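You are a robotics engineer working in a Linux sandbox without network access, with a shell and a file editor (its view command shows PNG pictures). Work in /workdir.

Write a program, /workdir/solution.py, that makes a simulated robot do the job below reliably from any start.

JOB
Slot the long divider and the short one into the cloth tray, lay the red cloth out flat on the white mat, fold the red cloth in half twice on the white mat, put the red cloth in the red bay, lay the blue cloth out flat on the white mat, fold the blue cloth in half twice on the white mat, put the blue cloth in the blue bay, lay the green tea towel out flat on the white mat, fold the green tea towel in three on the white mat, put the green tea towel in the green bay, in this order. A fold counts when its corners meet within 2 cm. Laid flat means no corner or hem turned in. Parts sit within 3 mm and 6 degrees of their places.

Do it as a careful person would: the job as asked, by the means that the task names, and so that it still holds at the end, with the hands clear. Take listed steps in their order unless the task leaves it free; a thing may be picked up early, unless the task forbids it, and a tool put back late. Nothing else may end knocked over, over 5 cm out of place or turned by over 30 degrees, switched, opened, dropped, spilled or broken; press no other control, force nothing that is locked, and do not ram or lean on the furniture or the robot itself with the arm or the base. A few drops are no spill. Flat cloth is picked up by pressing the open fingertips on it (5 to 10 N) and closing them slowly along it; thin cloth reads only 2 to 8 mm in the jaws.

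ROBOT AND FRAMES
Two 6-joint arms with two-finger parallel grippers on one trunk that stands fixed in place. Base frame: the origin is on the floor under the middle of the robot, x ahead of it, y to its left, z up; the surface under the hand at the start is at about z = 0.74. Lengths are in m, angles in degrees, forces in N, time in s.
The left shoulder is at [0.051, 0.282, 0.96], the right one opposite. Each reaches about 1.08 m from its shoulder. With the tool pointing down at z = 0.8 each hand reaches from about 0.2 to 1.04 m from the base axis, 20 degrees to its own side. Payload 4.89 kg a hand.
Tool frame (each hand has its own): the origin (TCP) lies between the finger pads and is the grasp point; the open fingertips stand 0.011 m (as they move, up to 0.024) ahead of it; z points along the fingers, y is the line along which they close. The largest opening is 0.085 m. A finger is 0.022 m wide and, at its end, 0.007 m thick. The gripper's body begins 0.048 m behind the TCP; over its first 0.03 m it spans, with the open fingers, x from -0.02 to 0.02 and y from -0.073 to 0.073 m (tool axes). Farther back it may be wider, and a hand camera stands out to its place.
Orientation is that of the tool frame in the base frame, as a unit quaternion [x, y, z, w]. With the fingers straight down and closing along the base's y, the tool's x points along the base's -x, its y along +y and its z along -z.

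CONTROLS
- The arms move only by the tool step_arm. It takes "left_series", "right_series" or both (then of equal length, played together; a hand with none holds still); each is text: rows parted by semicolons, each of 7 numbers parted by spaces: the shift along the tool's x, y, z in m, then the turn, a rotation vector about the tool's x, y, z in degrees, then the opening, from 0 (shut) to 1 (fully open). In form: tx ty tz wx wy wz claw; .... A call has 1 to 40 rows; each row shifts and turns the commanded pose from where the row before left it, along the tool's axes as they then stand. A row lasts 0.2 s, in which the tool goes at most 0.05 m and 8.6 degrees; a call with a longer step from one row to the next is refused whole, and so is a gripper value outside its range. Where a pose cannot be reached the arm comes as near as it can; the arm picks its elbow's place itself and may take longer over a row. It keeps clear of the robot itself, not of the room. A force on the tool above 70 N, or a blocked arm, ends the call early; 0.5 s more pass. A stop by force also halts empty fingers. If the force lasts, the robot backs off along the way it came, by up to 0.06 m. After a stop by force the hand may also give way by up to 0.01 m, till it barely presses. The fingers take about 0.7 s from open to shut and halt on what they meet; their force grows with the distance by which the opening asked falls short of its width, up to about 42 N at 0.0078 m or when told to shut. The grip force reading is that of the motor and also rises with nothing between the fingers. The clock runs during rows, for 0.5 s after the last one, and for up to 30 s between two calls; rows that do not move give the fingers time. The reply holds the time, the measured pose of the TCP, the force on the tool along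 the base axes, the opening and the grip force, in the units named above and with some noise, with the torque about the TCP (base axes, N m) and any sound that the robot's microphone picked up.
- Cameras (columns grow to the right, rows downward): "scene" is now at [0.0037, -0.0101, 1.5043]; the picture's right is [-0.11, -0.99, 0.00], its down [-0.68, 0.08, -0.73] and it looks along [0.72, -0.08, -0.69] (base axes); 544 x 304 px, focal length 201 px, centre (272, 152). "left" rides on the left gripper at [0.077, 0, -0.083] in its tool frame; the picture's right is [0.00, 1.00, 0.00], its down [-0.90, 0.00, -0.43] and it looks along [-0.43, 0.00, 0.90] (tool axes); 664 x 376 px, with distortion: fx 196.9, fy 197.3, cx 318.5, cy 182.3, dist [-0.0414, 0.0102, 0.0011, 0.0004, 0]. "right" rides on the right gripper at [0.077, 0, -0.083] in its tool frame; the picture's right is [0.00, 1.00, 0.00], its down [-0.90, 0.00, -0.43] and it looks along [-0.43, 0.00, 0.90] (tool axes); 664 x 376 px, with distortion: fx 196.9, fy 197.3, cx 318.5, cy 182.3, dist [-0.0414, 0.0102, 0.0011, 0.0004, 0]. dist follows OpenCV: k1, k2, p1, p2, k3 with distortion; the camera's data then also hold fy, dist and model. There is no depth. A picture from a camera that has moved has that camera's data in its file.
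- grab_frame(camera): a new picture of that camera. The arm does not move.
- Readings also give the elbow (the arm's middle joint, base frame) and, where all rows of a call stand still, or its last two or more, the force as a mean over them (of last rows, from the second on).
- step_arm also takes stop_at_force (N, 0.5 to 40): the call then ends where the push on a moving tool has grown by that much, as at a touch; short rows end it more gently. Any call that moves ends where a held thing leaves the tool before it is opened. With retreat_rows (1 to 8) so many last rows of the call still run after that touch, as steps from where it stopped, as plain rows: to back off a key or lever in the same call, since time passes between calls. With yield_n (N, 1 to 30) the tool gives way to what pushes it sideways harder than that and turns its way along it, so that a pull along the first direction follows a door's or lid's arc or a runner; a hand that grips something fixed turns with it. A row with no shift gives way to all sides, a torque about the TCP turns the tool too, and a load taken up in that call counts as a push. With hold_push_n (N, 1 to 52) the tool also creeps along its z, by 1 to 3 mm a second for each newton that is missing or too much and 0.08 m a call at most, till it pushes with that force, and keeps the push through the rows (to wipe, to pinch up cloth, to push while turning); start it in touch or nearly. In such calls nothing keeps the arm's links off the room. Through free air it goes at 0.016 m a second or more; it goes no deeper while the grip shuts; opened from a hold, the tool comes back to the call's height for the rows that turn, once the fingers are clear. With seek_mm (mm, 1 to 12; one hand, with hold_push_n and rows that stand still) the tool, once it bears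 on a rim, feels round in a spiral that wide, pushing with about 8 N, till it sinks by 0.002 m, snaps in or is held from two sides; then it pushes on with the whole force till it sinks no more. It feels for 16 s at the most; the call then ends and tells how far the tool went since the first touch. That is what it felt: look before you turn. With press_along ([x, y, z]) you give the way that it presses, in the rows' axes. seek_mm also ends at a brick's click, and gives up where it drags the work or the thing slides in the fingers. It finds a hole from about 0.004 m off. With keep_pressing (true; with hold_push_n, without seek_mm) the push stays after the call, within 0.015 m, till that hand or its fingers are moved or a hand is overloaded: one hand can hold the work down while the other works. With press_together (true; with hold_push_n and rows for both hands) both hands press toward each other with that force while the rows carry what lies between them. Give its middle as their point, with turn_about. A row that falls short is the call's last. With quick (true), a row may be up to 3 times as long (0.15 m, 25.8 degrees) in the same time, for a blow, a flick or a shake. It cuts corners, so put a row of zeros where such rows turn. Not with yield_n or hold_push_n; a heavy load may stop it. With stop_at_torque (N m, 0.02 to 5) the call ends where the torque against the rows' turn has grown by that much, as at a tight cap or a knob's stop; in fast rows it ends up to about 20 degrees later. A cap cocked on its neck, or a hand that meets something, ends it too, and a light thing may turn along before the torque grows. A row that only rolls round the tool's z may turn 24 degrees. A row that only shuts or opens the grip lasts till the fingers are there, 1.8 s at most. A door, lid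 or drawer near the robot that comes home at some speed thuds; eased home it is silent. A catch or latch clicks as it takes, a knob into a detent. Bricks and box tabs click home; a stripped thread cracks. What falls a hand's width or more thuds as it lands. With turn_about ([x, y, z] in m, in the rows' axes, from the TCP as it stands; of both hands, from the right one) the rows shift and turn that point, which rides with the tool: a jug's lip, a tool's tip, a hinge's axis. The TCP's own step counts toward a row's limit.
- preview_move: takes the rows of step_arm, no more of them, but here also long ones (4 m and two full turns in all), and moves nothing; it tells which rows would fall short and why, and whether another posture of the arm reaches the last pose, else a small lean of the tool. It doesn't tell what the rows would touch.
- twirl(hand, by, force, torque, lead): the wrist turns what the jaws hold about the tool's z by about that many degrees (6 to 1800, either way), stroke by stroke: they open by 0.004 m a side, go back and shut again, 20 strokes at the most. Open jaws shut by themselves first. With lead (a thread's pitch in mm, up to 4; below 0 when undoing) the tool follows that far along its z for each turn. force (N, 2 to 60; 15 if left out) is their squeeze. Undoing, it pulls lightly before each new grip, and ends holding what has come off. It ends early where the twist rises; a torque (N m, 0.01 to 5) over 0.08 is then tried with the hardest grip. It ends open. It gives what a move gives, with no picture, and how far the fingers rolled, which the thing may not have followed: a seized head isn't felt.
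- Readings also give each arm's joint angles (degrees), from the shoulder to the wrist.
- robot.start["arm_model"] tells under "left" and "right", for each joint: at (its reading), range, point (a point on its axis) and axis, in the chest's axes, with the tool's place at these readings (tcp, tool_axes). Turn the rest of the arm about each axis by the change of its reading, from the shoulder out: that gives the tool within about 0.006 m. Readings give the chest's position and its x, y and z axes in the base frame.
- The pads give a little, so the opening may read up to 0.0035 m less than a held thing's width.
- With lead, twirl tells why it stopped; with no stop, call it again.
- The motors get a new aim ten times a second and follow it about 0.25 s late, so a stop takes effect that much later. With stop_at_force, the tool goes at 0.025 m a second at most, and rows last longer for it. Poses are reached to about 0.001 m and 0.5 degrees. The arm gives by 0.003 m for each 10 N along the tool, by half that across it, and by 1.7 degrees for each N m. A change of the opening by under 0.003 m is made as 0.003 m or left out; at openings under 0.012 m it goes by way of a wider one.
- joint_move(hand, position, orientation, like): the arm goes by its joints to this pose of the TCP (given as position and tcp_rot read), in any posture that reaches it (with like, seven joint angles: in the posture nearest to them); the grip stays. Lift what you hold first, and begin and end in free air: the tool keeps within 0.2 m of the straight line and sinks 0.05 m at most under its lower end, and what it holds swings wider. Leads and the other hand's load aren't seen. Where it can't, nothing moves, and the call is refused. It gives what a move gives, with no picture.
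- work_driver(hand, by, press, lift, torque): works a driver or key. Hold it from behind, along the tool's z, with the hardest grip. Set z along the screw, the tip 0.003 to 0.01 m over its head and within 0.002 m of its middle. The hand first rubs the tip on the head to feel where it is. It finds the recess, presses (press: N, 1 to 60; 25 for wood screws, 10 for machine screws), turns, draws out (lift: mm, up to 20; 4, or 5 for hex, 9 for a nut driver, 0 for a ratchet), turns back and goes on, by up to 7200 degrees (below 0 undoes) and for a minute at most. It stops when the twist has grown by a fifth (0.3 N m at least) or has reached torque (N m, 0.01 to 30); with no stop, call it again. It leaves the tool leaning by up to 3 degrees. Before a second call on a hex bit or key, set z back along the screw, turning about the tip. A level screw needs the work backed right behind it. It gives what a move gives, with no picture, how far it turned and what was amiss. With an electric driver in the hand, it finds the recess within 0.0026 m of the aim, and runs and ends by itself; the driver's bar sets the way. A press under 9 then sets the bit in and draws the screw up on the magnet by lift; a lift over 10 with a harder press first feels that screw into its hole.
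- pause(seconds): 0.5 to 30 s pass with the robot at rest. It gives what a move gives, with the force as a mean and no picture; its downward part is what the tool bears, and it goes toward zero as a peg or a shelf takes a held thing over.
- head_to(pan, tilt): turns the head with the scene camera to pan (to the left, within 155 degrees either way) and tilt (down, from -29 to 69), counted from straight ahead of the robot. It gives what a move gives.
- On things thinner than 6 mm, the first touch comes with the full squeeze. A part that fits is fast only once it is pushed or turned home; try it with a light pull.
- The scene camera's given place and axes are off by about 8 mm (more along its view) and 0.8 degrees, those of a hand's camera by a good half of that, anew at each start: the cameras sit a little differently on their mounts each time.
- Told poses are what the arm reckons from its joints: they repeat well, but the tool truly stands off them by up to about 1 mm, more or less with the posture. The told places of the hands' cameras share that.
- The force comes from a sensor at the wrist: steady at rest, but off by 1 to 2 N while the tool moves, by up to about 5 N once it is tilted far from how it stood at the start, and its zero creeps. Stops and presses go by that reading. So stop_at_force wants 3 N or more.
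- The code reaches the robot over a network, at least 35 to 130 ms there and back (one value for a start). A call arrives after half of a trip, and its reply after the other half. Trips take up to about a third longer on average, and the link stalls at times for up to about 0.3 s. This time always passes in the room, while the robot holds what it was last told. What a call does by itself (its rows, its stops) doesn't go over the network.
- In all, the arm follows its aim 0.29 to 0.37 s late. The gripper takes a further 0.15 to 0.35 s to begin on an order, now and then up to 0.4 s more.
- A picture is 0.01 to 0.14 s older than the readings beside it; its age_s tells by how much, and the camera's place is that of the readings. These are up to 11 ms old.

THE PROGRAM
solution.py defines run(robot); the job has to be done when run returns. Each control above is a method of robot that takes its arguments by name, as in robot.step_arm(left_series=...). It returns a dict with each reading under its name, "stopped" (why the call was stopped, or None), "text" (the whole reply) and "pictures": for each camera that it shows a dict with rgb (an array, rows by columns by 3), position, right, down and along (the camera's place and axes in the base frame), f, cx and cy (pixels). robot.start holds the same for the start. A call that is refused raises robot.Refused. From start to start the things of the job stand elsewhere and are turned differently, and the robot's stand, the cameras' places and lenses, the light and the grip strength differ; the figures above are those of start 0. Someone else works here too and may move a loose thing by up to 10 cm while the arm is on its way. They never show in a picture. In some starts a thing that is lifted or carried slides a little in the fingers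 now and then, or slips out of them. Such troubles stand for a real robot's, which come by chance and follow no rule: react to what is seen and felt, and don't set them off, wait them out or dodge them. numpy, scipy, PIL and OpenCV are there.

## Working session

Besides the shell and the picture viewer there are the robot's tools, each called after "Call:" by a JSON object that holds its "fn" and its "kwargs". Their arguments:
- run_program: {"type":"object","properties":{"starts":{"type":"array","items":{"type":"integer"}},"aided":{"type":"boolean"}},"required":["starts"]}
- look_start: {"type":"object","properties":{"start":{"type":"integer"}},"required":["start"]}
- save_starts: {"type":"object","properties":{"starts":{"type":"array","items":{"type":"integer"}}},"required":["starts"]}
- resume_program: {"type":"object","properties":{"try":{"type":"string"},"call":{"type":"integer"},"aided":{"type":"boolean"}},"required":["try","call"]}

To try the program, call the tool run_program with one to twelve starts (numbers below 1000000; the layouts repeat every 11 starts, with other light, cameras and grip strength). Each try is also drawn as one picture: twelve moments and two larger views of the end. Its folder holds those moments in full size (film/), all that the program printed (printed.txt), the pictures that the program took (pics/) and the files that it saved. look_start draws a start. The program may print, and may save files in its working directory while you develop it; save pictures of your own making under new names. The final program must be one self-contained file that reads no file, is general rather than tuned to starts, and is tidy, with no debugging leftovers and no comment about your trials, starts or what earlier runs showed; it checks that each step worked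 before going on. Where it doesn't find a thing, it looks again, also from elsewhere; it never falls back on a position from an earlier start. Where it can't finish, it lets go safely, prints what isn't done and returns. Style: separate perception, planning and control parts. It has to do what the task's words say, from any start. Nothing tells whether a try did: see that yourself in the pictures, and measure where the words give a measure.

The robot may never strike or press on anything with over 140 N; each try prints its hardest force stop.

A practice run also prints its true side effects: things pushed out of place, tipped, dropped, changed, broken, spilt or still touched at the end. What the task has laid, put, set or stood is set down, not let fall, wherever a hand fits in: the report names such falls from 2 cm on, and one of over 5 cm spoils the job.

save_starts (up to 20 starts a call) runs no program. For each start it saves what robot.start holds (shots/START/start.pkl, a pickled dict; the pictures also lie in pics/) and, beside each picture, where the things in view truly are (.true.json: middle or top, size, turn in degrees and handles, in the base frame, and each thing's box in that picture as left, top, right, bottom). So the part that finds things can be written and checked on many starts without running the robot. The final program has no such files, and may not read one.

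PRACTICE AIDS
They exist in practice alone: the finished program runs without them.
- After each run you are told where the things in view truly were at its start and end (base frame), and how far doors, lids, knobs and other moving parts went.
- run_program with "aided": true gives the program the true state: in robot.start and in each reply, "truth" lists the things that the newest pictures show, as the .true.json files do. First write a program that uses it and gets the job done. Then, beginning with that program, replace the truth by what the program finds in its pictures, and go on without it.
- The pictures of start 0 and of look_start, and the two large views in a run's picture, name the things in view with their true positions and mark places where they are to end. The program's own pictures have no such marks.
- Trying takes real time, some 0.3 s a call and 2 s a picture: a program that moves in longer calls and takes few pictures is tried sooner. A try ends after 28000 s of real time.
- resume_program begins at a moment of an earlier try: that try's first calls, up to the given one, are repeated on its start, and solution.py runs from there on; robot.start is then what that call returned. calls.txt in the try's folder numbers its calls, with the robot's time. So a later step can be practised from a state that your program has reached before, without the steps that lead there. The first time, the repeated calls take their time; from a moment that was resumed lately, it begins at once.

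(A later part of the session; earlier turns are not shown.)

```bash
cd /workdir; cat dev/p3c_rim.py dev/p3d_strategy.py dev/p4_ctl.py dev/p4b_mover.py dev/p6_job.py
```

```text
# --- Folded cloth, taken by its faces at the table's edge ----------------------------

JUT = 0.025                             # how far folded cloth is slid out over the table's edge
SCOOP_CLAW, SLIP_CLAW = 0.5, 0.17


@dataclass
class Clasp:
    """How a hand takes cloth by its faces: the fingers swung left by splay in its plane, the camera to one side."""
    side: str
    splay: float
    camera: float

    def attitude(self, yaw, pitch):
        """For cloth that runs from the fingers along yaw and down by pitch."""
        return turn(UP, yaw) @ swung((90 - pitch, 0)) @ turn([1, 0, 0], self.splay) @ tool_down(self.camera)

    def pose(self, tip, yaw, pitch, claw=0.0):
        """The pose in which the tip of the lower finger is at this place."""
        R = self.attitude(yaw, pitch)
        return Pose(tip - finger_reach(claw) * R[:, 2] + np.sign(R[2, 1]) * claw * MAX_OPENING / 2 * R[:, 1], R)


@dataclass
class EdgeMove:
    """The hands' poses that bring the lower fingers under a jutting end, scoop it up, lay it down and slip off it."""
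    approach: list
    scoop: list
    course: list
    slip: list

    @classmethod
    def of(cls, tracks):
        poses = [dict(zip(tracks, both)) for both in zip(*tracks.values())]
        return cls(poses[:4], poses[4:7], poses[7:-2], poses[-2:])


class EdgePlanner:
    """Plans the second fold and the way into a bay for cloth whose near end juts out over the table's edge."""

    ARC = ((0.04, 0.25, 0.1), (0.2, 0.6, 0.35), (0.42, 0.84, 0.6), (0.6, 0.8, 0.75), (0.8, 0.54, 0.9), (0.94, 0.22, 0.98))

    def __init__(self, reach, bench):
        self.reach, self.bench = reach, bench

    def can_take(self, side, poses):
        """Whether the arm can take all these poses with nothing but its fingers near the table."""
        for pose in poses:
            posture = self.reach.arms[side].posture(pose)
            x, _, z = posture.balls[5:-1].T
            room = np.hypot(np.maximum(self.bench.edge_x - x, 0), np.maximum(z - TABLE_Z, 0)) - posture.radii[5:-1]
            if room.min() < 0.002 or not self.reach.fits(side, pose):
                return False
        return True

    def scooping(self, clasp, end, yaw):
        """(pitch, place of the shut fingertips, poses) for scooping up the end at this place, or None.

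        The lower finger rises close to the table and draws back a little, for it would push a hem over if it went ahead.
        """
        for pitch in range(10, 45, 5):
            x = self.bench.edge_x - 0.002 - 0.011 * abs(clasp.attitude(yaw, pitch)[0, 0])
            poses = [clasp.pose(np.array([x - back, end[1], TABLE_Z + up]), yaw, pitch + steeper, claw)
                     for back, up, steeper, claw in ((0.03, 0.09, 25, SCOOP_CLAW), (0.045, 0.02, 0, SCOOP_CLAW),
                                                     (0.04, -0.028, 0, SCOOP_CLAW), (0.0, -0.028, 0, SCOOP_CLAW),
                                                     (0.003, -0.008, 0, SCOOP_CLAW), (0.003, 0.001, 0, SCOOP_CLAW),
                                                     (0.003, 0.003, 0, 0.0))]
            if self.can_take(clasp.side, poses):
                return pitch, np.array([x - 0.003, end[1]]), poses
        return None

    def arcs(self, side, near, far):
        """(cost, poses) for one hand to lay a place of the near end on a place of the far end."""
        yaw, ahead, z = bearing(far - near), unit(far - near), self.bench.mat_z
        for splay in range(-45, 46, 15):
            clasp = Clasp(side, splay, 90 if side == "right" else -90)
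            if scoop := self.scooping(clasp, near, yaw):
                low, start, poses = scoop
                end = far - (start - near)

                def landed(place, pitch):
                    R = clasp.attitude(yaw, pitch)
                    return clasp.pose(at_height(place, z + 0.007 + 0.011 * abs(R[2, 0]) + 0.014 * abs(R[2, 1])), yaw, pitch)

                def steepest(place, most):
                    return next((p for p in range(most, 80, -5) if self.can_take(side, [landed(place, p)])), None)

                high = steepest(end, 125)
                last = high and steepest(far + 0.015 * ahead, high)
                if last:
                    poses += [clasp.pose(at_height(start + run * (end - start), z + 0.008 + rise * 0.46 * length(end - start)),
                                         yaw, low + share * (high - low)) for run, rise, share in self.ARC]
                    off = landed(far + 0.015 * ahead, last)
                    poses += [landed(end, high), off, self.reach.lean(side, off.raised(0.06)) or off]
                    if self.can_take(side, poses[7:]):
                        yield ((low - 10) / 20) ** 2 + ((125 - high) / 25) ** 2 + (splay / 45) ** 2, poses

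    def folding_over(self, corners):
        """The EdgeMove with which both hands lay the near end of a strip on its far end, or None."""
        near_left, near_right, far_right, far_left = near_side_first(corners)
        near, far = 0.018 * unit(near_right - near_left), 0.018 * unit(far_right - far_left)
        options = itertools.product(self.arcs("left", near_left + near, far_left + far),
                                    self.arcs("right", near_right - near, far_right - far))
        for (_, left), (_, right) in sorted(options, key=lambda both: both[0][0] + both[1][0]):
            if all(self.reach.apart(dict(zip(SIDES, both))) > 0.022 for both in zip(left, right)):
                return EdgeMove.of({"left": left, "right": right})
        return None

    def laying_in(self, clasp, end, yaw, pitch, hang, drag):
        """The poses that let cloth which hangs from the fingers touch down and draw it out flat up to this end."""
        way = [(hang + drag - 0.008, hang + PLATE_HEIGHT + 0.02), (hang + drag - 0.008, hang + 0.004)]
        way += [(hang * (share - 0.35 * min(share, 1 - share)) + drag * share ** 2, hang * share) for share in (0.7, 0.35)]
        poses = [clasp.pose(end + run * heading(yaw) + height * UP, yaw, pitch) for run, height in way + [(0.0, 0.018)]]
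        poses += [poses[-1].backed(0.03), poses[-1].backed(0.04).raised(0.06)]
        return [self.reach.lean(clasp.side, pose, 0.006) or pose for pose in poses[:2]] + poses[2:]

    def into_bay(self, corners, aside, bay, draws):
        """The EdgeMove that takes a cloth, held this far left of its middle, to a bay, or None.

        draws gives, for each bearing in which it may come to run from the fingers, how far it is dragged there.
        """
        near_left, near_right, far_right, far_left = near_side_first(corners)
        middle, run = (near_left + near_right) / 2, (far_left + far_right - near_left - near_right) / 2
        near, yaw, options = middle + aside * left_of(unit(run)), bearing(run), []
        for splay, camera in itertools.product(range(-45, 46, 15), (-90, 90)):
            clasp = Clasp("right", splay, camera)
            if scoop := self.scooping(clasp, near, yaw):
                options += [(((scoop[0] - 10) / 25) ** 2 + (splay / 45) ** 2 + ((pitch - 60) / 25) ** 2 + rank, clasp, scoop, draw, pitch)
                            for pitch in (60, 70, 80, 90) for rank, draw in enumerate(draws)]
        for _, clasp, (low, start, poses), draw, pitch in sorted(options, key=lambda option: option[0]):
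            hang = length(run) - length(start - near)
            lying = bay @ Pose(np.zeros(3), turn(UP, draw))
            fall = self.laying_in(clasp, lying @ [length(run) / 2 - hang + 0.008, aside, 0], bearing(lying.R[:, 0]), pitch, hang, draws[draw])
            rise = [clasp.pose(at_height(start + ahead * run, TABLE_Z + up), yaw, tilt) for ahead, up, tilt in
                    ((0.08, 0.35 * hang, low + 15), (0.3, 0.9 * hang, 60), (0.45, hang + PLATE_HEIGHT + 0.025, 65))]
            if self.can_take("right", rise + fall):
                idle = {"left": self.reach.rest_pose("left")}
                way = self.reach.way(dict(idle, right=rise[-1]), {"right": fall[0]}, 0.02)
                if way:
                    return EdgeMove.of({"right": poses + rise + [point["right"] for point in way] + fall[1:]})
        return None


# --- Spreading -----------------------------------------------------------------------

NEARLY_FLAT, FLAT = 0.78, 0.93      # shares of a cloth's area that its outline covers
HEM_DRAWS = {0: 0.0, 25: 0.7, -25: 0.7, -90: 0.9, 90: 1.0, 180: 1.0}
CORNER_DRAWS = {-90: 0.0, -60: 0.3, -120: 0.3, 90: 0.5, 0: 0.8}


class Spreading:
    """Chooses, round by round, what is done next to a cloth that does not yet lie flat in its place."""

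    def __init__(self, planner, cloth, chance):
        self.planner, self.cloth, self.chance = planner, cloth, chance
        self.history = []       # how open the cloth lay in each round
        self.stale = 0          # rounds since it last lay more open
        self.set_down = []      # where the hands last let go of it
        self.missed = []        # where pinches have caught nothing since then
        self.layered = False    # whether a hand then held several layers
        self.remedies = []      # (kind, bearing) of what was tried on its flaws since then
        self.flawed = np.inf    # the summed depth of those flaws
        self.shifts = 0

    def lifted(self, places, layered):
        self.set_down, self.layered = places, layered
        self.missed, self.remedies, self.flawed, self.shifts = [], [], np.inf, 0

    def next_step(self, outline, others):
        """A Move, Comb or Slide, or None if the cloth lies flat in its place; others are the other cloths' outlines."""
        cloth, planner, openness = self.cloth, self.planner, self.cloth.openness(outline)
        self.stale = 0 if openness > max(self.history[-3:], default=0.0) + 0.03 else self.stale + 1
        self.history.append(openness)
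        corners = outline.quad()
        askew, centre = planner.askew(corners, cloth), planner.place_for(cloth)
        if openness < NEARLY_FLAT or (abs(askew) > 30 and not cloth.square):
            return self.lift(outline, others)
        leeway = np.interp(sum(past > FLAT - 0.03 for past in self.history), [6, 16], [0, 0.007])
        flaws = find_flaws(outline, cloth.size, leeway)
        flat = not flaws and openness > FLAT - 4 * leeway
        astray = max(abs(askew) / 8, length(corners.mean(axis=0) - centre) / 0.018)
        if astray > (1 if flat else 3) and self.shifts < 3:
            self.shifts += 1
            return planner.shifting(corners, centre, askew) or self.lift(outline, others)
        if flat and astray < 2:
            return None
        return self.remedy(outline, flaws) or self.lift(outline, others)

    def remedy(self, outline, flaws):
        """A way not yet tried to undo the deepest flaws while the cloth stays on the table, or None."""
        flawed = sum(flaw.depth for flaw in flaws)
        if flawed < self.flawed - 0.01:
            self.remedies, self.flawed = self.remedies[-1:], flawed
        flaws = sorted(flaws, key=lambda flaw: -flaw.depth * (1.5 if flaw.kind == "corner" else 1.0))
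        for flaw, kind in ((flaw, kind) for some in (flaws[:1], flaws[1:2]) for kind in ("comb", "overhang") for flaw in some):
            facing = bearing(flaw.outward)
            if len(self.remedies) >= 4 or any(kind == k and abs(wrap(facing - b)) < 35 for k, b in self.remedies):
                continue
            if kind == "comb":
                step = self.planner.combing(outline, flaw, self.comb_press(flaw))
            else:
                step = self.planner.overhanging(outline.quad(), self.cloth, flaw)
            if step:
                self.remedies.append((kind, facing))
                if kind == "overhang":
                    self.remedies = [(k, b + step.spin) for k, b in self.remedies]
                return step
        return None

    def comb_press(self, flaw):
        return -3.0 if flaw.kind == "corner" else 1.5

    def holds(self, outline, others):
        """The holds worth trying; the longer the cloth has not opened, the more chance has a say in their promise."""
        cloth, openness = self.cloth, self.history[-1]
        heaped = openness < 0.33 or not self.planner.bench.on_mat(outline.centre, 0.02)
        pinch = DEEP_PINCH if len(self.missed) > 1 else HEM_PINCH
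        if self.layered and self.stale and not self.missed and self.chance.random() < 0.5:
            pinch = TOP_PINCH
        holds = corner_holds(outline, cloth, 1.0 if heaped else 0.02 * (1 + self.stale * (openness < NEARLY_FLAT)))
        holds += hem_holds(outline, cloth, pinch) if self.set_down or not heaped else []
        for hold in holds:
            def among(places):
                return [any(length(place - other) < 0.04 for other in places) for place in hold.places]

            hold.promise *= 0.15 ** all(among(self.set_down)) * 0.5 ** sum(among(self.missed))
            room = min((length(place - other.nearest(place)) for place in hold.places for other in others), default=1.0)
            hold.promise *= np.interp(room, [0.03, 0.06], [0.05, 1.0])
            hold.promise *= 0.5 if openness > NEARLY_FLAT and hold.drop > cloth.size[1] else 1.0
            hold.promise *= np.exp(self.chance.normal(0, 0.1 + 0.1 * min(self.stale, 8)))
        return sorted(holds, key=lambda hold: -hold.promise)

    def courses(self, hold, outline):
        draws = HEM_DRAWS if hold.kind == "hem" else CORNER_DRAWS
        return list(self.planner.laying(hold, outline.centre, self.planner.place_for(self.cloth), draws))

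    def lift(self, outline, others):
        """The Move that promises most for lifting the cloth and laying it out anew."""
        best, worth = None, 0.0
        for hold in self.holds(outline, others):
            if hold.promise <= worth:
                break
            move = self.planner.fit(hold, self.courses(hold, outline), tries=2)
            if move and hold.promise * np.exp(-0.3 * move.cost) > worth:
                best, worth = move, hold.promise * np.exp(-0.3 * move.cost)
        if best is None:
            raise Setback(f"no hold on the {self.cloth.name} is within reach")
        return best

# ======================================================================================
# Control
# ======================================================================================

ROW_SHIFT, ROW_TURN, ROW_TIME, MAX_ROWS = 0.048, 8.4, 0.2, 40
ARM_STIFFNESS = 3300.0      # N for each m that the tool is pressed down


class Hands:
    """The two arms: turns poses into rows, plays them and keeps the newest readings."""

    def __init__(self, robot):
        self.robot = robot
        self.state = dict(robot.start)
        self.claw = {s: min(1.0, self.opening(s) / MAX_OPENING) for s in SIDES}
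        self.mount = {s: None for s in SIDES}

    def pose(self, side):
        return Pose(np.array(self.state[side + "_position"], float),
                    Rotation.from_quat(self.state[side + "_tcp_rot"]).as_matrix())

    def poses(self):
        return {side: self.pose(side) for side in SIDES}

    def opening(self, side):
        return float(self.state[side + "_opening"])

    def force(self, side):
        return np.array(self.state[side + "_force"], float)

    def torque(self, side):
        return np.array(self.state[side + "_ft_torque"], float)

    def call(self, control, **arguments):
        try:
            reply = getattr(self.robot, control)(**arguments)
        except self.robot.Refused as refusal:
            raise Setback(f"the robot refused a move: {refusal}") from None
        self.state.update(reply)
        return reply

    def look(self, camera):
        return Picture(self.call("grab_frame", camera=camera)["pictures"][camera], self.mount.get(camera))

    def wait(self, seconds):
        self.call("pause", seconds=seconds)

    def play(self, tracks, **options):
        """Plays, for each hand, a list of (pose, claw) with one entry a row; returns why it stopped, or None."""
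        rows = {}
        for side, track in tracks.items():
            here, rows[side] = self.pose(side), []
            for pose, claw in track:
                step = here.inverse() @ pose
                spin = Rotation.from_matrix(step.R).as_rotvec(degrees=True)
                rows[side].append(" ".join(f"{v:.5f}" for v in (*step.p, *spin, np.clip(claw, 0, 1))))
                here = pose
        count = len(next(iter(rows.values())))
        for first in range(0, count, MAX_ROWS):
            series = {side + "_series": "; ".join(r[first:first + MAX_ROWS]) for side, r in rows.items()}
            reply = self.call("step_arm", **series, **options)
            for side, track in tracks.items():
                self.claw[side] = track[min(first + MAX_ROWS, count) - 1][1]
            if reply["stopped"]:
                return reply["stopped"]
        return None

    def move(self, *legs, **options):
        """Moves through legs; each is a dict of a pose and a claw ("left", "left_claw", ...), "speed" or "rows"."""
        sides = [s for s in SIDES if any(s in leg or s + "_claw" in leg for leg in legs)]
        here = {s: (self.pose(s), self.claw[s]) for s in sides}
        tracks = {s: [] for s in sides}
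        stride = 2.9 if options.get("quick") else 1.0
        for leg in legs:
            goal = {s: (leg.get(s, here[s][0]), leg.get(s + "_claw", here[s][1])) for s in sides}
            shift = min(ROW_SHIFT * stride, leg.get("speed", 1.0) * ROW_TIME)
            count = max(leg.get("rows", 1), *(int(np.ceil(max(
                length(goal[s][0].p - here[s][0].p) / shift,
                here[s][0].angle_to(goal[s][0]) / (ROW_TURN * stride)))) for s in sides))
            for s in sides:
                (a, claw_a), (b, claw_b) = here[s], goal[s]
                tracks[s] += [(a.towards(b, k / count), claw_a + (claw_b - claw_a) * k / count)
                              for k in range(1, count + 1)]
            here = goal
        return self.play(tracks, **options)

    def nudge(self, steps, **options):
        """Plays, for each hand, rows of (shift in the base frame, claw), counted from the commanded pose."""
        tracks = {}
        for side, rows in steps.items():
            shifts = np.cumsum([shift for shift, _ in rows], axis=0)
            tracks[side] = [(self.pose(side).shifted(shift), claw) for shift, (_, claw) in zip(shifts, rows)]
        return self.play(tracks, **options)


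class Mover:
    """Planned motion of the hands through free air."""

    def __init__(self, hands, reach):
        self.hands, self.reach = hands, reach

    def legs(self, goal, start=None, **extra):
        points = self.reach.route(start or self.hands.poses(), goal)
        if points is None:
            raise Setback("there is no free way for the hands")
        return [dict(point, **extra) for point in points]

    def go(self, goal, settle=False, **extra):
        stopped = self.hands.move(*self.legs(goal, **extra), *[dict(rows=2)] * settle)
        if stopped:
            raise Setback(f"a move was cut short: {stopped}")

    def rest(self, *sides):
        self.go({side: self.reach.rest_pose(side) for side in sides})

    def look_at(self, side, target, bearings, **how):
        """A list with a picture of the target from this hand, or an empty one if it has no place to look from."""
        pose = self.reach.viewpoint(side, target, bearings, self.hands.pose(other_side(side)), **how)
        if pose is None:
            return []
        self.go({side: pose}, settle=True, **{side + "_claw": 1.0})
        return [self.hands.look(side)]

    def touch(self, spots, claw, slack=0.0):
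        """Brings the fingertips down on their spots, whose height may be off by slack; returns how hard each hand then presses."""
        hands, still = self.hands, np.zeros(3)
        above = {s: self.reach.lean(s, pose.backed(0.05).raised(0.04), 0.004) or pose.backed(0.05) for s, pose in spots.items()}
        if len(spots) == 1:
            self.rest(other_side(*spots))
        hands.move(*self.legs(above, **{s + "_claw": claw for s in spots}), {s: p.backed(0.05) for s, p in spots.items()},
                   dict({s: p.raised(0.012 + slack) for s, p in spots.items()}, speed=0.12), dict(rows=4))
        zero = {s: hands.force(s)[2] for s in spots}
        sink = {s: spots[s].p - hands.pose(s).p + (slack + 0.0001) * UP for s in spots}
        for _ in range(5 + int(2000 * slack)):
            hands.nudge({s: [(0.7 * sink[s], claw), (0.3 * sink[s], claw)] + [(still, claw)] * 3 for s in spots})
            push = {s: hands.force(s)[2] - zero[s] for s in spots}
            sink = {s: -0.001 * UP * (push[s] < 1.0) for s in spots}
            if min(push.values()) >= 1.0:
                break
        return push


def mat_views(hands, mover, bench):
    """Pictures of the mat from several sides and heights, for each hand."""
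    reach, views = mover.reach, {side: [] for side in SIDES}
    mover.rest("left")
    for side in SIDES[::-1]:
        base = reach.arms[side].base[:2]
        out = unit(bench.mat - base)
        radius = min(length(bench.mat - base) - 0.02, 0.82)
        for yaw, height, tilt, back, aside in ((-115, 0.30, 0, 0, 0), (-45, 0.13, 0, 0, -0.12), (-20, 0.15, 0, 0, 0.12),
                                               (20, 0.26, 28, 0.1, 0), (115, 0.2, 0, 0, 0)):
            place = at_height(base + (radius - back) * out + [0, aside], bench.mat_z + height)
            pose = reach.lean(side, Pose(place, tilted(reach.outward(side, place) + yaw, tilt * out)))
            if pose:
                mover.go({side: pose}, settle=True, **{side + "_claw": 1.0})
                views[side].append(hands.look(side))
        mover.rest(side)
    return views


def survey(hands, mover):
    """Finds the mat from high above, then calibrates the hands' cameras on it; returns the Bench."""
    for aside in (None, 0.0, -0.12, 0.12):
        if aside is not None:
            mover.go({side: Pose(np.array([0.55, aside + y, 1.1]), tool_down(0)) for side, y in zip(SIDES, (0.15, -0.2))})
        bench = find_mat([hands.look(side) for side in SIDES])
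        if bench is None:
            continue
        mover.reach.wall_y = bench.mat[1] - WALL_FROM_MAT
        mounts, bench, misfit = calibrate(mat_views(hands, mover, bench), bench)
        if misfit < 0.001:
            hands.mount = mounts
            mover.reach.wall_y = bench.mat[1] - WALL_FROM_MAT
            return bench
    raise Setback("the white mat was not found")


# ======================================================================================
# The job
# ======================================================================================

def run(robot):
    hands = Hands(robot)
    chest = np.array(robot.start["chest position"])
    mover = Mover(hands, Reach({side: ArmModel(robot.start["arm_model"][side], chest) for side in SIDES}))
    to_do = [f"slot in the {divider.name}" for divider in DIVIDERS]
    to_do += [f"lay out, fold and stow the {cloth.name}" for cloth in CLOTHS]
    try:
        bench = survey(hands, mover)
        tray = Tray(mover, bench)
        dividers, cloths = DividerHandler(hands, mover, bench, tray), ClothHandler(hands, mover, bench, tray)
        for divider in DIVIDERS:
            dividers.slot(divider)
            to_do.pop(0)
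        for cloth in CLOTHS:
            cloths.put_away(cloth)
            to_do.pop(0)
    except Setback as setback:
        print(f"Stopped because {setback}. Not done: {'; '.join(to_do)}.")
    try:
        mover.rest(*SIDES)
    except Setback as setback:
        print(f"The hands stay where they are because {setback}.")
```

```bash
cd /workdir; cat dev/p3_plan.py; cat dev/dbg.py dev/devlib.py dev/xv.py dev/xc.py dev/x21.py dev/load.py
```

```text
# ======================================================================================
# Planning
# ======================================================================================

def swung(tilt):
    """The turn that swings fingers which point down by the level vector tilt (degrees)."""
    return Rotation.from_rotvec([tilt[1], -tilt[0], 0], degrees=True).as_matrix()


def tilted(yaw, tilt):
    return swung(tilt) @ tool_down(yaw)


def yaw_and_tilt(R):
    tilt = unit(R[:2, 2]) * np.degrees(np.arccos(np.clip(-R[2, 2], -1, 1)))
    return bearing(-(swung(-tilt) @ R)[:, 0]), tilt


class Reach:
    """Finds poses and ways that the arms can take without meeting each other or the side wall."""

    def __init__(self, arms):
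        self.arms = arms
        self.wall_y = -np.inf

    def outward(self, side, p):
        """The bearing of the arm's plane when its hand is over this place."""
        arm = self.arms[side]
        out = (np.asarray(p) - arm.base[:len(p)])[:2]
        return bearing(out) - np.degrees(np.arcsin(np.clip(arm.offset / length(out), -1, 1)))

    def rest_pose(self, side):
        return Pose(np.array([0.48, 0.36 if side == "left" else max(-0.36, self.wall_y + 0.22), 1.02]), tool_down(0))

    def wall_gap(self, posture):
        return float((posture.balls[5:, 1] - posture.radii[5:]).min() - self.wall_y)

    def fits(self, side, pose, slack=0.006):
        posture = self.arms[side].posture(pose)
        return (posture.slack >= slack and -61 <= posture.wrist_pitch <= 268 and posture.wrist_bend >= 22
                and abs(posture.wrist_roll) <= 169 and self.wall_gap(posture) >= 0.004)

    def lean(self, side, pose, slack=0.012):
        """The pose leant by the least that lets the arm take it, or None."""
        yaw, tilt = yaw_and_tilt(pose.R)
        far = 72 * unit((pose.p - self.arms[side].base)[:2])
        for _ in range(50):
            pose = Pose(pose.p, tilted(yaw, tilt))
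            if self.fits(side, pose, slack):
                return pose
            posture = self.arms[side].posture(pose)
            tilt = tilt + 2.0 * (unit(far - tilt) if posture.slack < slack or posture.wrist_bend < 22 else np.array([0, -1]))
            if length(tilt) > 80:
                break
        return None

    def apart(self, poses):
        return gap_between(*(self.arms[s].posture(poses[s]) for s in SIDES))

    def blend(self, side, a, b, share):
        """A pose between two others that keeps the wrist inside its range of roll."""
        (yaw_a, tilt_a), (yaw_b, tilt_b) = yaw_and_tilt(a.R), yaw_and_tilt(b.R)
        out_a, out_b = self.outward(side, a.p), self.outward(side, b.p)
        yaw_a, yaw_b = out_a + wrap(yaw_a - out_a), out_b + wrap(yaw_b - out_b)
        return Pose(a.p + share * (b.p - a.p), tilted(yaw_a + share * (yaw_b - yaw_a), tilt_a + share * (tilt_b - tilt_a)))

    def way(self, start, goal, clearance=0.0):
        """Way points for the hands in goal from the poses in start, leant where they must be; None if there is no way."""
        count = 1
        for side in goal:
            samples = [self.blend(side, start[side], goal[side], k / 4) for k in range(5)]
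            swing = sum(a.angle_to(b) for a, b in zip(samples, samples[1:]))
            count = max(count, int(np.ceil(max(swing / 24, length(goal[side].p - start[side].p) / 0.09))))
        clearance = min(clearance, self.apart(start) - 0.004, self.apart({**start, **goal}) - 0.004)
        points = []
        for k in range(1, count):
            poses = {s: self.lean(s, self.blend(s, start[s], goal[s], k / count), 0.006) for s in goal}
            if None in poses.values() or self.apart({**start, **poses}) < clearance:
                return None
            points.append(poses)
        return points + [dict(goal)]

    def turns(self, start, goal, clearance):
        """A way for both hands together, else for one after the other."""
        points = self.way(start, goal, clearance)
        for first, second in itertools.permutations(goal, 2):
            if points is None:
                half = {**start, first: goal[first]}
                if self.apart(half) >= clearance:
                    parts = self.way(start, {first: goal[first]}, clearance), self.way(half, {second: goal[second]}, clearance)
                    points = None if None in parts else parts[0] + parts[1]
        return points

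    def drawn_back(self, poses, distance):
        """The poses lifted and drawn towards their own shoulders."""
        back = {}
        for side, pose in poses.items():
            home = self.arms[side].base[:2] * [1, 1.3] + [0.25, 0]
            xy = pose.p[:2] + min(distance, length(home - pose.p[:2]) - 0.15) * unit(home - pose.p[:2])
            back[side] = self.lean(side, Pose(at_height(xy, max(pose.p[2], 0.92)), pose.R)) or pose
        return back

    def route(self, start, goal, clearance=0.015):
        """A way from start to goal: straight if that is free, else by way of places nearer the shoulders."""
        points = self.turns(start, goal, clearance)
        for distance in (0.12, 0.25):
            if points is None:
                stops = [start, self.drawn_back(start, distance), self.drawn_back({**start, **goal}, distance), {**start, **goal}]
                parts = [self.turns(a, b, clearance) for a, b in zip(stops, stops[1:])]
                points = None if None in parts else sum(parts, [])
        return points

    def clear_above(self, side, pose, z):
        """Whether all of the arm but its fingertips stays above this height."""
        posture = self.arms[side].posture(pose)
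        return (posture.balls[5:-1, 2] - posture.radii[5:-1]).min() > z

    def viewpoint(self, side, target, bearings, other, distance=0.24, steepness=55):
        """A pose whose camera looks down on the target along the first of these bearings that can be had, or None."""
        for extra, flatter, yaw in itertools.product((0.0, 0.06, 0.14), (0, 10, 20), bearings):
            R = tool_down(yaw, max(0.0, 90 - steepness + flatter - 16))
            sight = tool_down(yaw, 90 - steepness + flatter)[:, 2]
            pose = Pose(target - (distance + extra) * sight - R @ CAMERA_PLACE, R)
            if (self.fits(side, pose, 0.012) and self.clear_above(side, pose, TABLE_Z + 0.1)
                    and pose.p[2] > TABLE_Z + 0.09 and self.apart({side: pose, other_side(side): other}) > 0.035):
                return pose
        return None

# ---- development only ----
import time, pickle, traceback
np.set_printoptions(precision=3,suppress=True,linewidth=200)
_LOG=[None]; _N=[0]; _T0=time.time(); _H=[None]
def log(*a):
    if _LOG[0] is None: _LOG[0]=open('log.txt','w')
    print(*a,file=_LOG[0],flush=True)
_call0=Hands.call
_ARMS={}
def _gap(H):
    if not _ARMS: _ARMS.update({h:ArmModel(H.robot.start['arm_model'][h],np.array(H.robot.start['chest position'])) for h in SIDES})
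    a,b=(_ARMS[h].posture(H.pose(h)) for h in SIDES); d=np.linalg.norm(a.balls[:,None]-b.balls[None],axis=2)-a.radii[:,None]-b.radii[None]
    return f"GAP {d.min():.3f} {tuple(int(i) for i in np.unravel_index(d.argmin(),d.shape))}" if d.min()<0.04 else ''
_EV=[None]
def ev(name_,**k):
    if _EV[0] is None: _EV[0]=open('events.pkl','wb')
    pickle.dump(dict(k,ev=name_,n=_N[0],poses={h:(p.p,p.R) for h,p in _H[0].poses().items()},open={h:_H[0].opening(h) for h in SIDES},truth=_H[0].state.get('truth')),_EV[0]); _EV[0].flush()
def _call(self,control,**k):
    _H[0]=self
    t=time.time(); c=self.state['clock']; r=_call0(self,control,**k); _N[0]+=1
    s=self.state
    extra=[l for l in r['text'].split('\n') if not l.startswith(('clock','left_','right_','chest','head','left joints','right joints','taken','hardest','stops so'))]
    log(f"[{_N[0]}] {control} {k.get('camera','')} {time.time()-t:.0f}s t={s['clock']}",
        *[f"{h[0]}:{np.array(s[h+'_position'])} o={s[h+'_opening']} F={s[h+'_force']}" for h in SIDES if h+'_series' in k],' | '.join(extra)[:230],_gap(self))
    if control=='grab_frame':
        d=dict(r['pictures'][k['camera']]); rgb=d.pop('rgb')
        cv2.imwrite(f"g{_N[0]:04d}_{k['camera']}.png",rgb[...,::-1])
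        m=self.mount.get(k['camera'])
        pickle.dump(dict(cam=d,truth=r.get('truth'),mount=None if m is None else (m.p,m.R),state={a:b for a,b in s.items() if a.startswith(SIDES)}),open(f"g{_N[0]:04d}_{k['camera']}.pkl",'wb'))
    return r
Hands.call=_call
def truth(name):
    for t in _H[0].state.get('truth') or []:
        if t['name'].startswith(name) and 'bay' not in t['name'].replace(name,'') and 'gun' not in t['name']: return t
def show(name,tag=''):
    t=truth(name); ev(tag,colour=name)
    if t is None: return
    c=np.array(t['own_corners']); log('    *',tag,name,'open',t['lies_open'],c.tolist(),'sides',np.linalg.norm(c-np.roll(c,-1,0),axis=1),'top',t['top_z'])
    return c

import os
CL={c.colour:c for c in CLOTHS}
CUR=[CLOTHS[0]]; VAR={}; CAP=[1e9]
RNG=np.random.default_rng(int.from_bytes(os.urandom(4),'little'))
def pick(*a): return a[int(RNG.integers(len(a)))]
class TimeUp(Exception): pass
def around(cls,name,before=None,after=None):
    f=getattr(cls,name)
    def g(self,*a,**k):
        if before: before(self,*a,**k)
        r=f(self,*a,**k)
        if after: after(self,r,*a,**k)
        return r
    setattr(cls,name,g)
def resumed(robot,src,waiting=None):
    import glob
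    H=Hands(robot); _H[0]=H; st=robot.start
    reach=Reach({h:ArmModel(st['arm_model'][h],np.array(st['chest position'])) for h in SIDES})
    for s in SIDES: H.mount[s]=Pose(*pickle.load(open(sorted(glob.glob(f'/workdir/runs/{src}/g*_{s}.pkl'))[-1],'rb'))['mount'])
    my=[-.08,-.13,-.18,-.08,-.03,-.08,-.28,-.08,-.03,-.38,-.08][int(src.split('start')[1])%11]
    reach.wall_y=my-0.56; bench=Bench(np.array([0.74,my]),0.0,np.array([0.29,0.38]),0.742,0.572); M=Mover(H,reach)
    W=ClothHandler(H,M,bench,Tray(M,bench))
    if waiting: W.waiting=[CL[c] for c in waiting]
    return W
_SEEN=[None,None]
def picture(W,o,text,marks=(),lines=(),half=0.22):
    g=Grid(o.centre,half,0.001); pic=W.pictures[-1]; im=pic.sample(pic.rgb,g.points(0.745)); im=(255*(np.clip(im,0,255)/255)**0.75).astype(np.uint8)[...,::-1].copy()
    P=lambda q:tuple(int(v) for v in g.to_pixels(q)); t=truth(CUR[0].name)
    cv2.polylines(im,[g.to_pixels(o.points).astype(np.int32)],True,(0,255,255),1)
    if t:
        for q in t['own_corners']: cv2.circle(im,P(q),3,(0,255,0),-1)
    for q in marks: cv2.circle(im,P(q),9,(255,200,0),2)
    for a,b in lines: cv2.arrowedLine(im,P(a),P(b),(255,255,255),2,tipLength=0.15)
    text=f"{_N[0]} {t['lies_open'] if t else ''}/{CUR[0].openness(o):.2f} {text}"
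    cv2.putText(im,text,(3,im.shape[0]-8),0,0.75,(0,0,0),4); cv2.putText(im,text,(3,im.shape[0]-8),0,0.75,(255,255,255),2)
    cv2.imwrite(f'd{_N[0]:04d}.png',im)
def mm(v): return np.round(np.asarray(v)*1000).astype(int).tolist()
def gaps():
    t=truth(CUR[0].name)
    if not t: return ''
    c=np.array(t['own_corners']); return f"true {mm(side_lengths(c))} z {mm(c[:,2]-0.742)} top {mm(t['top_z']-0.742)}"
def _found(W,o,cloth,layers=1):
    _SEEN[:]=[W,o]; CUR[0]=cloth; t=truth(cloth.name); ev('view',colour=cloth.colour,area=cloth.openness(o),points=o.points[::3])
    log('  VIEW',cloth.colour,t and t['lies_open'],f'{cloth.openness(o):.2f}','at',mm(o.centre-W.bench.mat),'box',mm(side_lengths(long_side_first(o.box()))[:2]),round(wrap(long_bearing(o.box()),180)),gaps(),f'T{time.time()-_T0:.0f}')
    picture(W,o,'')
    if layers>1: corners_log(o,f'L{layers}')
    if time.time()-_T0>CAP[0]: raise TimeUp
around(ClothHandler,'find',after=_found)
_tp=[0]
def _planned(S,step,o,others):
    W=_SEEN[0]; fl=find_flaws(o,S.cloth.size) if S.history[-1]>NEARLY_FLAT else []; ft=[(f.kind[0],round(bearing(f.outward)),mm(f.depth)) for f in fl]; dt=f'{time.process_time()-_tp[0]:.1f}s'
    if isinstance(step,Move):
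        h=step.hold; sp=step.course.fall[-1].spin; dr=round(bearing(step.course.fall[-1].middle-step.course.fall[-2].middle)); flip=abs(wrap(bearing(h.outward)+sp-dr))>90
        pn={0.015:'',0.03:'top',0.028:'deep',0.026:''}[h.pinch.inset]; VAR.update(rel=pick('plain','unpinch'))
        text=f"{h.kind[0]}{pn} {h.promise:.2f} d{dr}{'F'*int(flip)} s{sp:.0f}"; picture(W,o,text,h.places)
        ev('plan',what='lift',kind=h.kind,places=h.places,pinch=pn,draw=dr,spin=sp,flip=flip,var=dict(VAR),flaws=ft,colour=S.cloth.colour)
        log('  PLAN lift',text,'cost',round(step.cost,2),'span',mm(step.rig.span),'pitch',[round(length(yaw_and_tilt(p.R)[1])) for p in step.rig.spots.values()],VAR,'stale',S.stale,ft,dt)
    elif isinstance(step,Comb):
        a=step.spots[step.sweeper].p; picture(W,o,f'comb {step.press}',[step.spots[other_side(step.sweeper)].p],[(a,a+step.stroke)])
        ev('plan',what='comb',press=step.press,flaws=ft,dir=round(bearing(step.stroke)),colour=S.cloth.colour); log('  PLAN comb',step.press,round(bearing(step.stroke)),ft,dt)
    elif isinstance(step,Slide):
        what='overhang' if min(p.p[0] for p in step.poses[1:])<step.poses[-1].p[0]-0.03 else 'shift'
        picture(W,o,f'{what} {step.spin:.0f}',[step.poses[0].p]); ev('plan',what=what,flaws=ft,spin=step.spin,colour=S.cloth.colour); log('  PLAN',what,round(step.spin),ft,dt)
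    else: picture(W,o,'FLAT'); ev('flat',colour=S.cloth.colour); log('  FLAT',S.cloth.colour,len(S.history),ft)
around(Spreading,'next_step',lambda *a:_tp.__setitem__(0,time.process_time()),_planned)
def _pinched(K,ok,move,pin=None):
    ev('pinch',ok=ok,kind=move.hold.kind); log('    pinch',move.hold.kind,{s[0]:round(K.hands.opening(s)*1000,1) for s in move.rig.spots},'' if ok else 'MISSED')
around(ClothHands,'pinch',after=_pinched)
around(ClothHands,'stretch',after=lambda K,rig,move,widest:log('    stretch',mm([move.rig.span,rig.span,widest.span]),{s[0]:round(K.hands.opening(s)*1000,1) for s in SIDES}))
around(ClothHands,'follow',after=lambda K,r,path,speed:(r and K.holding(path[0])) or log('    LOST',{s[0]:round(K.hands.opening(s)*1000,1) for s in path[0]}))
def _course(tag):
    def f(K,move,pin=None):
        W,o=_SEEN; last=move.course.fall[-1]
        log('  PLAN',tag if not pin else 'part',move.hold.kind,list(move.rig.spots),'cost',round(move.cost,2),'pitch',[round(length(yaw_and_tilt(p.R)[1])) for p in move.rig.spots.values()],'end',last.middle,round(last.spin),mm(np.array(last.tilt)/1000))
        ev('plan',what=tag if not pin else 'part',colour=CUR[0].colour)
        if tag=='fold' or pin: picture(W,o,tag if not pin else 'part',list(move.hold.places)+[p.p for p in (pin or {}).values()],[(move.hold.middle,last.middle)])
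    return f
around(ClothHands,'drape',_course('fold')); around(ClothHands,'part',_course('part'))
def corners_log(o,tag):
    t=truth(CUR[0].name)
    if not t or not o: return
    c=np.array(t['own_corners']); d=c[:,None]-c[None]; D2=np.linalg.norm(d[...,:2],axis=2); D3=np.linalg.norm(d,axis=2); q=o.box(); s=''
    for p in c:
        j=np.argmin(np.linalg.norm(q-p[:2],axis=1)); u=unit(q[(j+1)%4]-q[j]); v=unit(q[j-1]-q[j])
        if abs(u[0])<0.7: u,v=v,u
        s+=f' [{(p[:2]-q[j])@u*1000:.0f} {(p[:2]-q[j])@v*1000:.0f} z{1000*(p[2]-0.742):.0f}]'
    m=D2<0.11; log('  RES',tag,CUR[0].colour,_N[0],'max2',mm(D2[m].max()),'max3',mm(D3[m].max()),s,'box',mm(side_lengths(long_side_first(q))[:2]))
def _scoop(K,ok,move):
    log('  SCOOP',list(move.approach[0]),'ok' if ok else 'MISSED')
def _scoop0(K,move):
    log('  PLAN edge',{s[0]:(round(float(np.degrees(np.arcsin(-p.R[2,2])))),round(bearing(p.R[:,2]))) for s,p in move.scoop[-1].items()},'end',{s[0]:(p.p,round(float(np.degrees(np.arccos(-p.R[2,2])))),round(bearing(p.R[:,2]))) for s,p in move.course[-1].items()})
around(ClothHands,'scoop_and_lay',_scoop0,_scoop)
around(ClothHands,'slide',lambda K,s:log('  PLAN slide',s.side,round(s.spin),mm(s.poses[-1].p-s.poses[0].p)))
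def _bay(W,o,cloth):
    ev('bay',colour=cloth.colour); b=W.tray.bay(cloth.colour); t=truth('cloth tray')
    if o: picture(W,o,'bay'); log('  BAY',cloth.colour,lies_in_bay(o,cloth,b),'at',mm(o.centre-b.p[:2]),'box',mm(side_lengths(long_side_first(o.box()))[:2]),round(wrap(long_bearing(o.box()),90)),f'area {o.area/np.prod(cloth.sizes[-1]):.2f}',gaps(),'tray err',t and mm(W.tray.pose.p[:2]-t['centre'][:2]))
    else: log('  BAY none')
    corners_log(o,'bay')
around(ClothHandler,'look_into_bay',after=_bay)
around(ClothHandler,'regroup',lambda W,s:log('  SETBACK',s))
around(ClothHandler,'put_away',after=lambda W,r,c:log('  DONE',c.colour,W.rounds,f'T{time.time()-_T0:.0f}'))
around(DividerHandler,'slot',after=lambda P,r,D:log('  DONE',D.name,truth(D.name) and (truth(D.name)['centre'],truth(D.name)['yaw']),f'T{time.time()-_T0:.0f}'))
DividerHandler.note=lambda self,tag,D,pose,*rest:tag in('setback','tray moved') and log('  DIV',tag,D.name,*rest)
_run0=run
def run(robot):
    try: _run0(robot)
    except Exception: log(traceback.format_exc())
    log('real',time.time()-_T0)

# variants under test
_rel0=ClothHands.release
def _release(self,move):
    H=self.hands; S=list(move.rig.spots)
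    if VAR.get('rel')!='unpinch' or move.hold.kind!='hem': return _rel0(self,move)
    d=at_height(unit(move.course.fall[-1].middle-move.course.fall[-2].middle),0); P={s:H.pose(s).raised(-0.007) for s in S}
    H.move(P,dict(rows=1),{s+'_claw':0.12 for s in S},dict({s:P[s].shifted(0.02*d).raised(-0.002) for s in S},**{s+'_claw':0.6 for s in S},rows=4),dict(rows=1),{s:P[s].shifted(0.02*d).backed(0.06) for s in S})
ClothHands.release=_release
_co0=Spreading.courses
def _courses(self,hold,outline):
    cs=_co0(self,hold,outline)
    if hold.kind=='hem' and self.chance.random()<0.4:
        cs+=list(self.planner.laying(Hold(hold.kind,hold.places,-hold.outward,hold.drop,hold.pinch),outline.centre,self.planner.place_for(self.cloth),{0:0.2}))
    return cs
Spreading.courses=_courses
Spreading.comb_press=lambda self,flaw:pick(-3.0,1.5)
CAP[0]=4800
SRC='031_start7'
def run(robot):
    W=resumed(robot,SRC); C=CL['red']; W.expected=W.bench.mat
    try:
        W.mover.rest('left'); W.tray.look(['red','blue','green'])
        o=W.fold_first(C,W.find(C)); o=W.fold_again(C,o); W.stow(C,o)
    except Exception: log(traceback.format_exc())
    log('real',time.time()-_T0)
import sys, os, pickle, json, glob
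PARTS=sorted(glob.glob('/workdir/dev/p[0-9]*.py'))
for f in PARTS: exec(compile(open(f).read(),f,'exec'))
np.set_printoptions(precision=3,suppress=True,linewidth=200)
def start(i): return pickle.load(open(f'/workdir/shots/{i}/start.pkl','rb'))
def shot(path,mount=True):
    path=path.rsplit('.',1)[0]
    d=pickle.load(open(path+'.pkl','rb')); d['cam']['rgb']=cv2.imread(path+'.png')[...,::-1].copy()
    p=Picture(d['cam'],Pose(*d['mount']) if mount and d.get('mount') is not None else None); p.truth={t['name']:t for t in d['truth'] or []}; p.state=d['state']; p.name=path
    return p
def tile(ims,cols):
    H=max(i.shape[0] for i in ims);W=max(i.shape[1] for i in ims)
    ims=[cv2.copyMakeBorder(i,0,H-i.shape[0]+2,0,W-i.shape[1]+2,0) for i in ims]
    while len(ims)%cols: ims.append(ims[0]*0)
    return np.vstack([np.hstack(ims[r:r+cols]) for r in range(0,len(ims),cols)])
def truths(i):
    T={}
    for f in glob.glob(f'/workdir/shots/{i}/pics/*.true.json'):
        d=json.load(open(f)); d=d if isinstance(d,list) else d.get('things',d)
        for t in d: T[t['name']]=t
    return T
def reach_of(i):
    st=start(i); r=Reach({h:ArmModel(st['arm_model'][h],np.array(st['chest position'])) for h in SIDES}); r.wall_y=truths(i)['white mat']['top'][1]-0.56; return r
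def events(path):
    out=[]
    with open(path+'/events.pkl','rb') as f:
        try:
            while True:
                e=pickle.load(f); e['T']={t['name']:t for t in e['truth'] or []}; out.append(e)
        except EOFError: pass
    return out
NAMES={'red':'red cloth','blue':'blue cloth','green':'green tea towel'}
def own(e,c=None): return np.array(e['T'][NAMES[c or e['colour']]]['own_corners'])
def opn(e,c=None): return e['T'][NAMES[c or e['colour']]]['lies_open']
def topz(e,c=None): return e['T'][NAMES[c or e['colour']]]['top_z']
def runs(r): return sorted(glob.glob(f'/workdir/runs/{r}_start*'),key=lambda p:int(p.split('start')[1]))
def dataset(*names):
    D=sum((pickle.load(open(f'/workdir/sets/{n}.pkl','rb')) for n in names),[])
    for d in D:
        g=Grid(d['centre'],0.3,0.001); d['o']=Outline(np.unpackbits(d['mask']).reshape(600,600)>0,g,d['whole'])
        d['C']=next(c for c in CLOTHS if c.colour==d['colour'])
    return D
def planner_for(my):
    r=reach_of(0); r.wall_y=my-0.56; return ClothPlanner(r,Bench(np.array([0.74,my]),0.0,np.array([0.29,0.38]),0.742,0.572))
def rect(c,sx,sy,yaw=0): return np.asarray(c)+(np.array([[1,1],[-1,1],[-1,-1],[1,-1]])*[sx/2,sy/2])@turn(UP,yaw)[:2,:2].T
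def outline_of(poly):
    g=Grid(poly.mean(0),0.3,0.001); m=np.zeros((600,600),np.uint8); cv2.fillPoly(m,[np.round(g.to_pixels(poly)).astype(np.int32)],1); return Outline(m>0,g,True)
```

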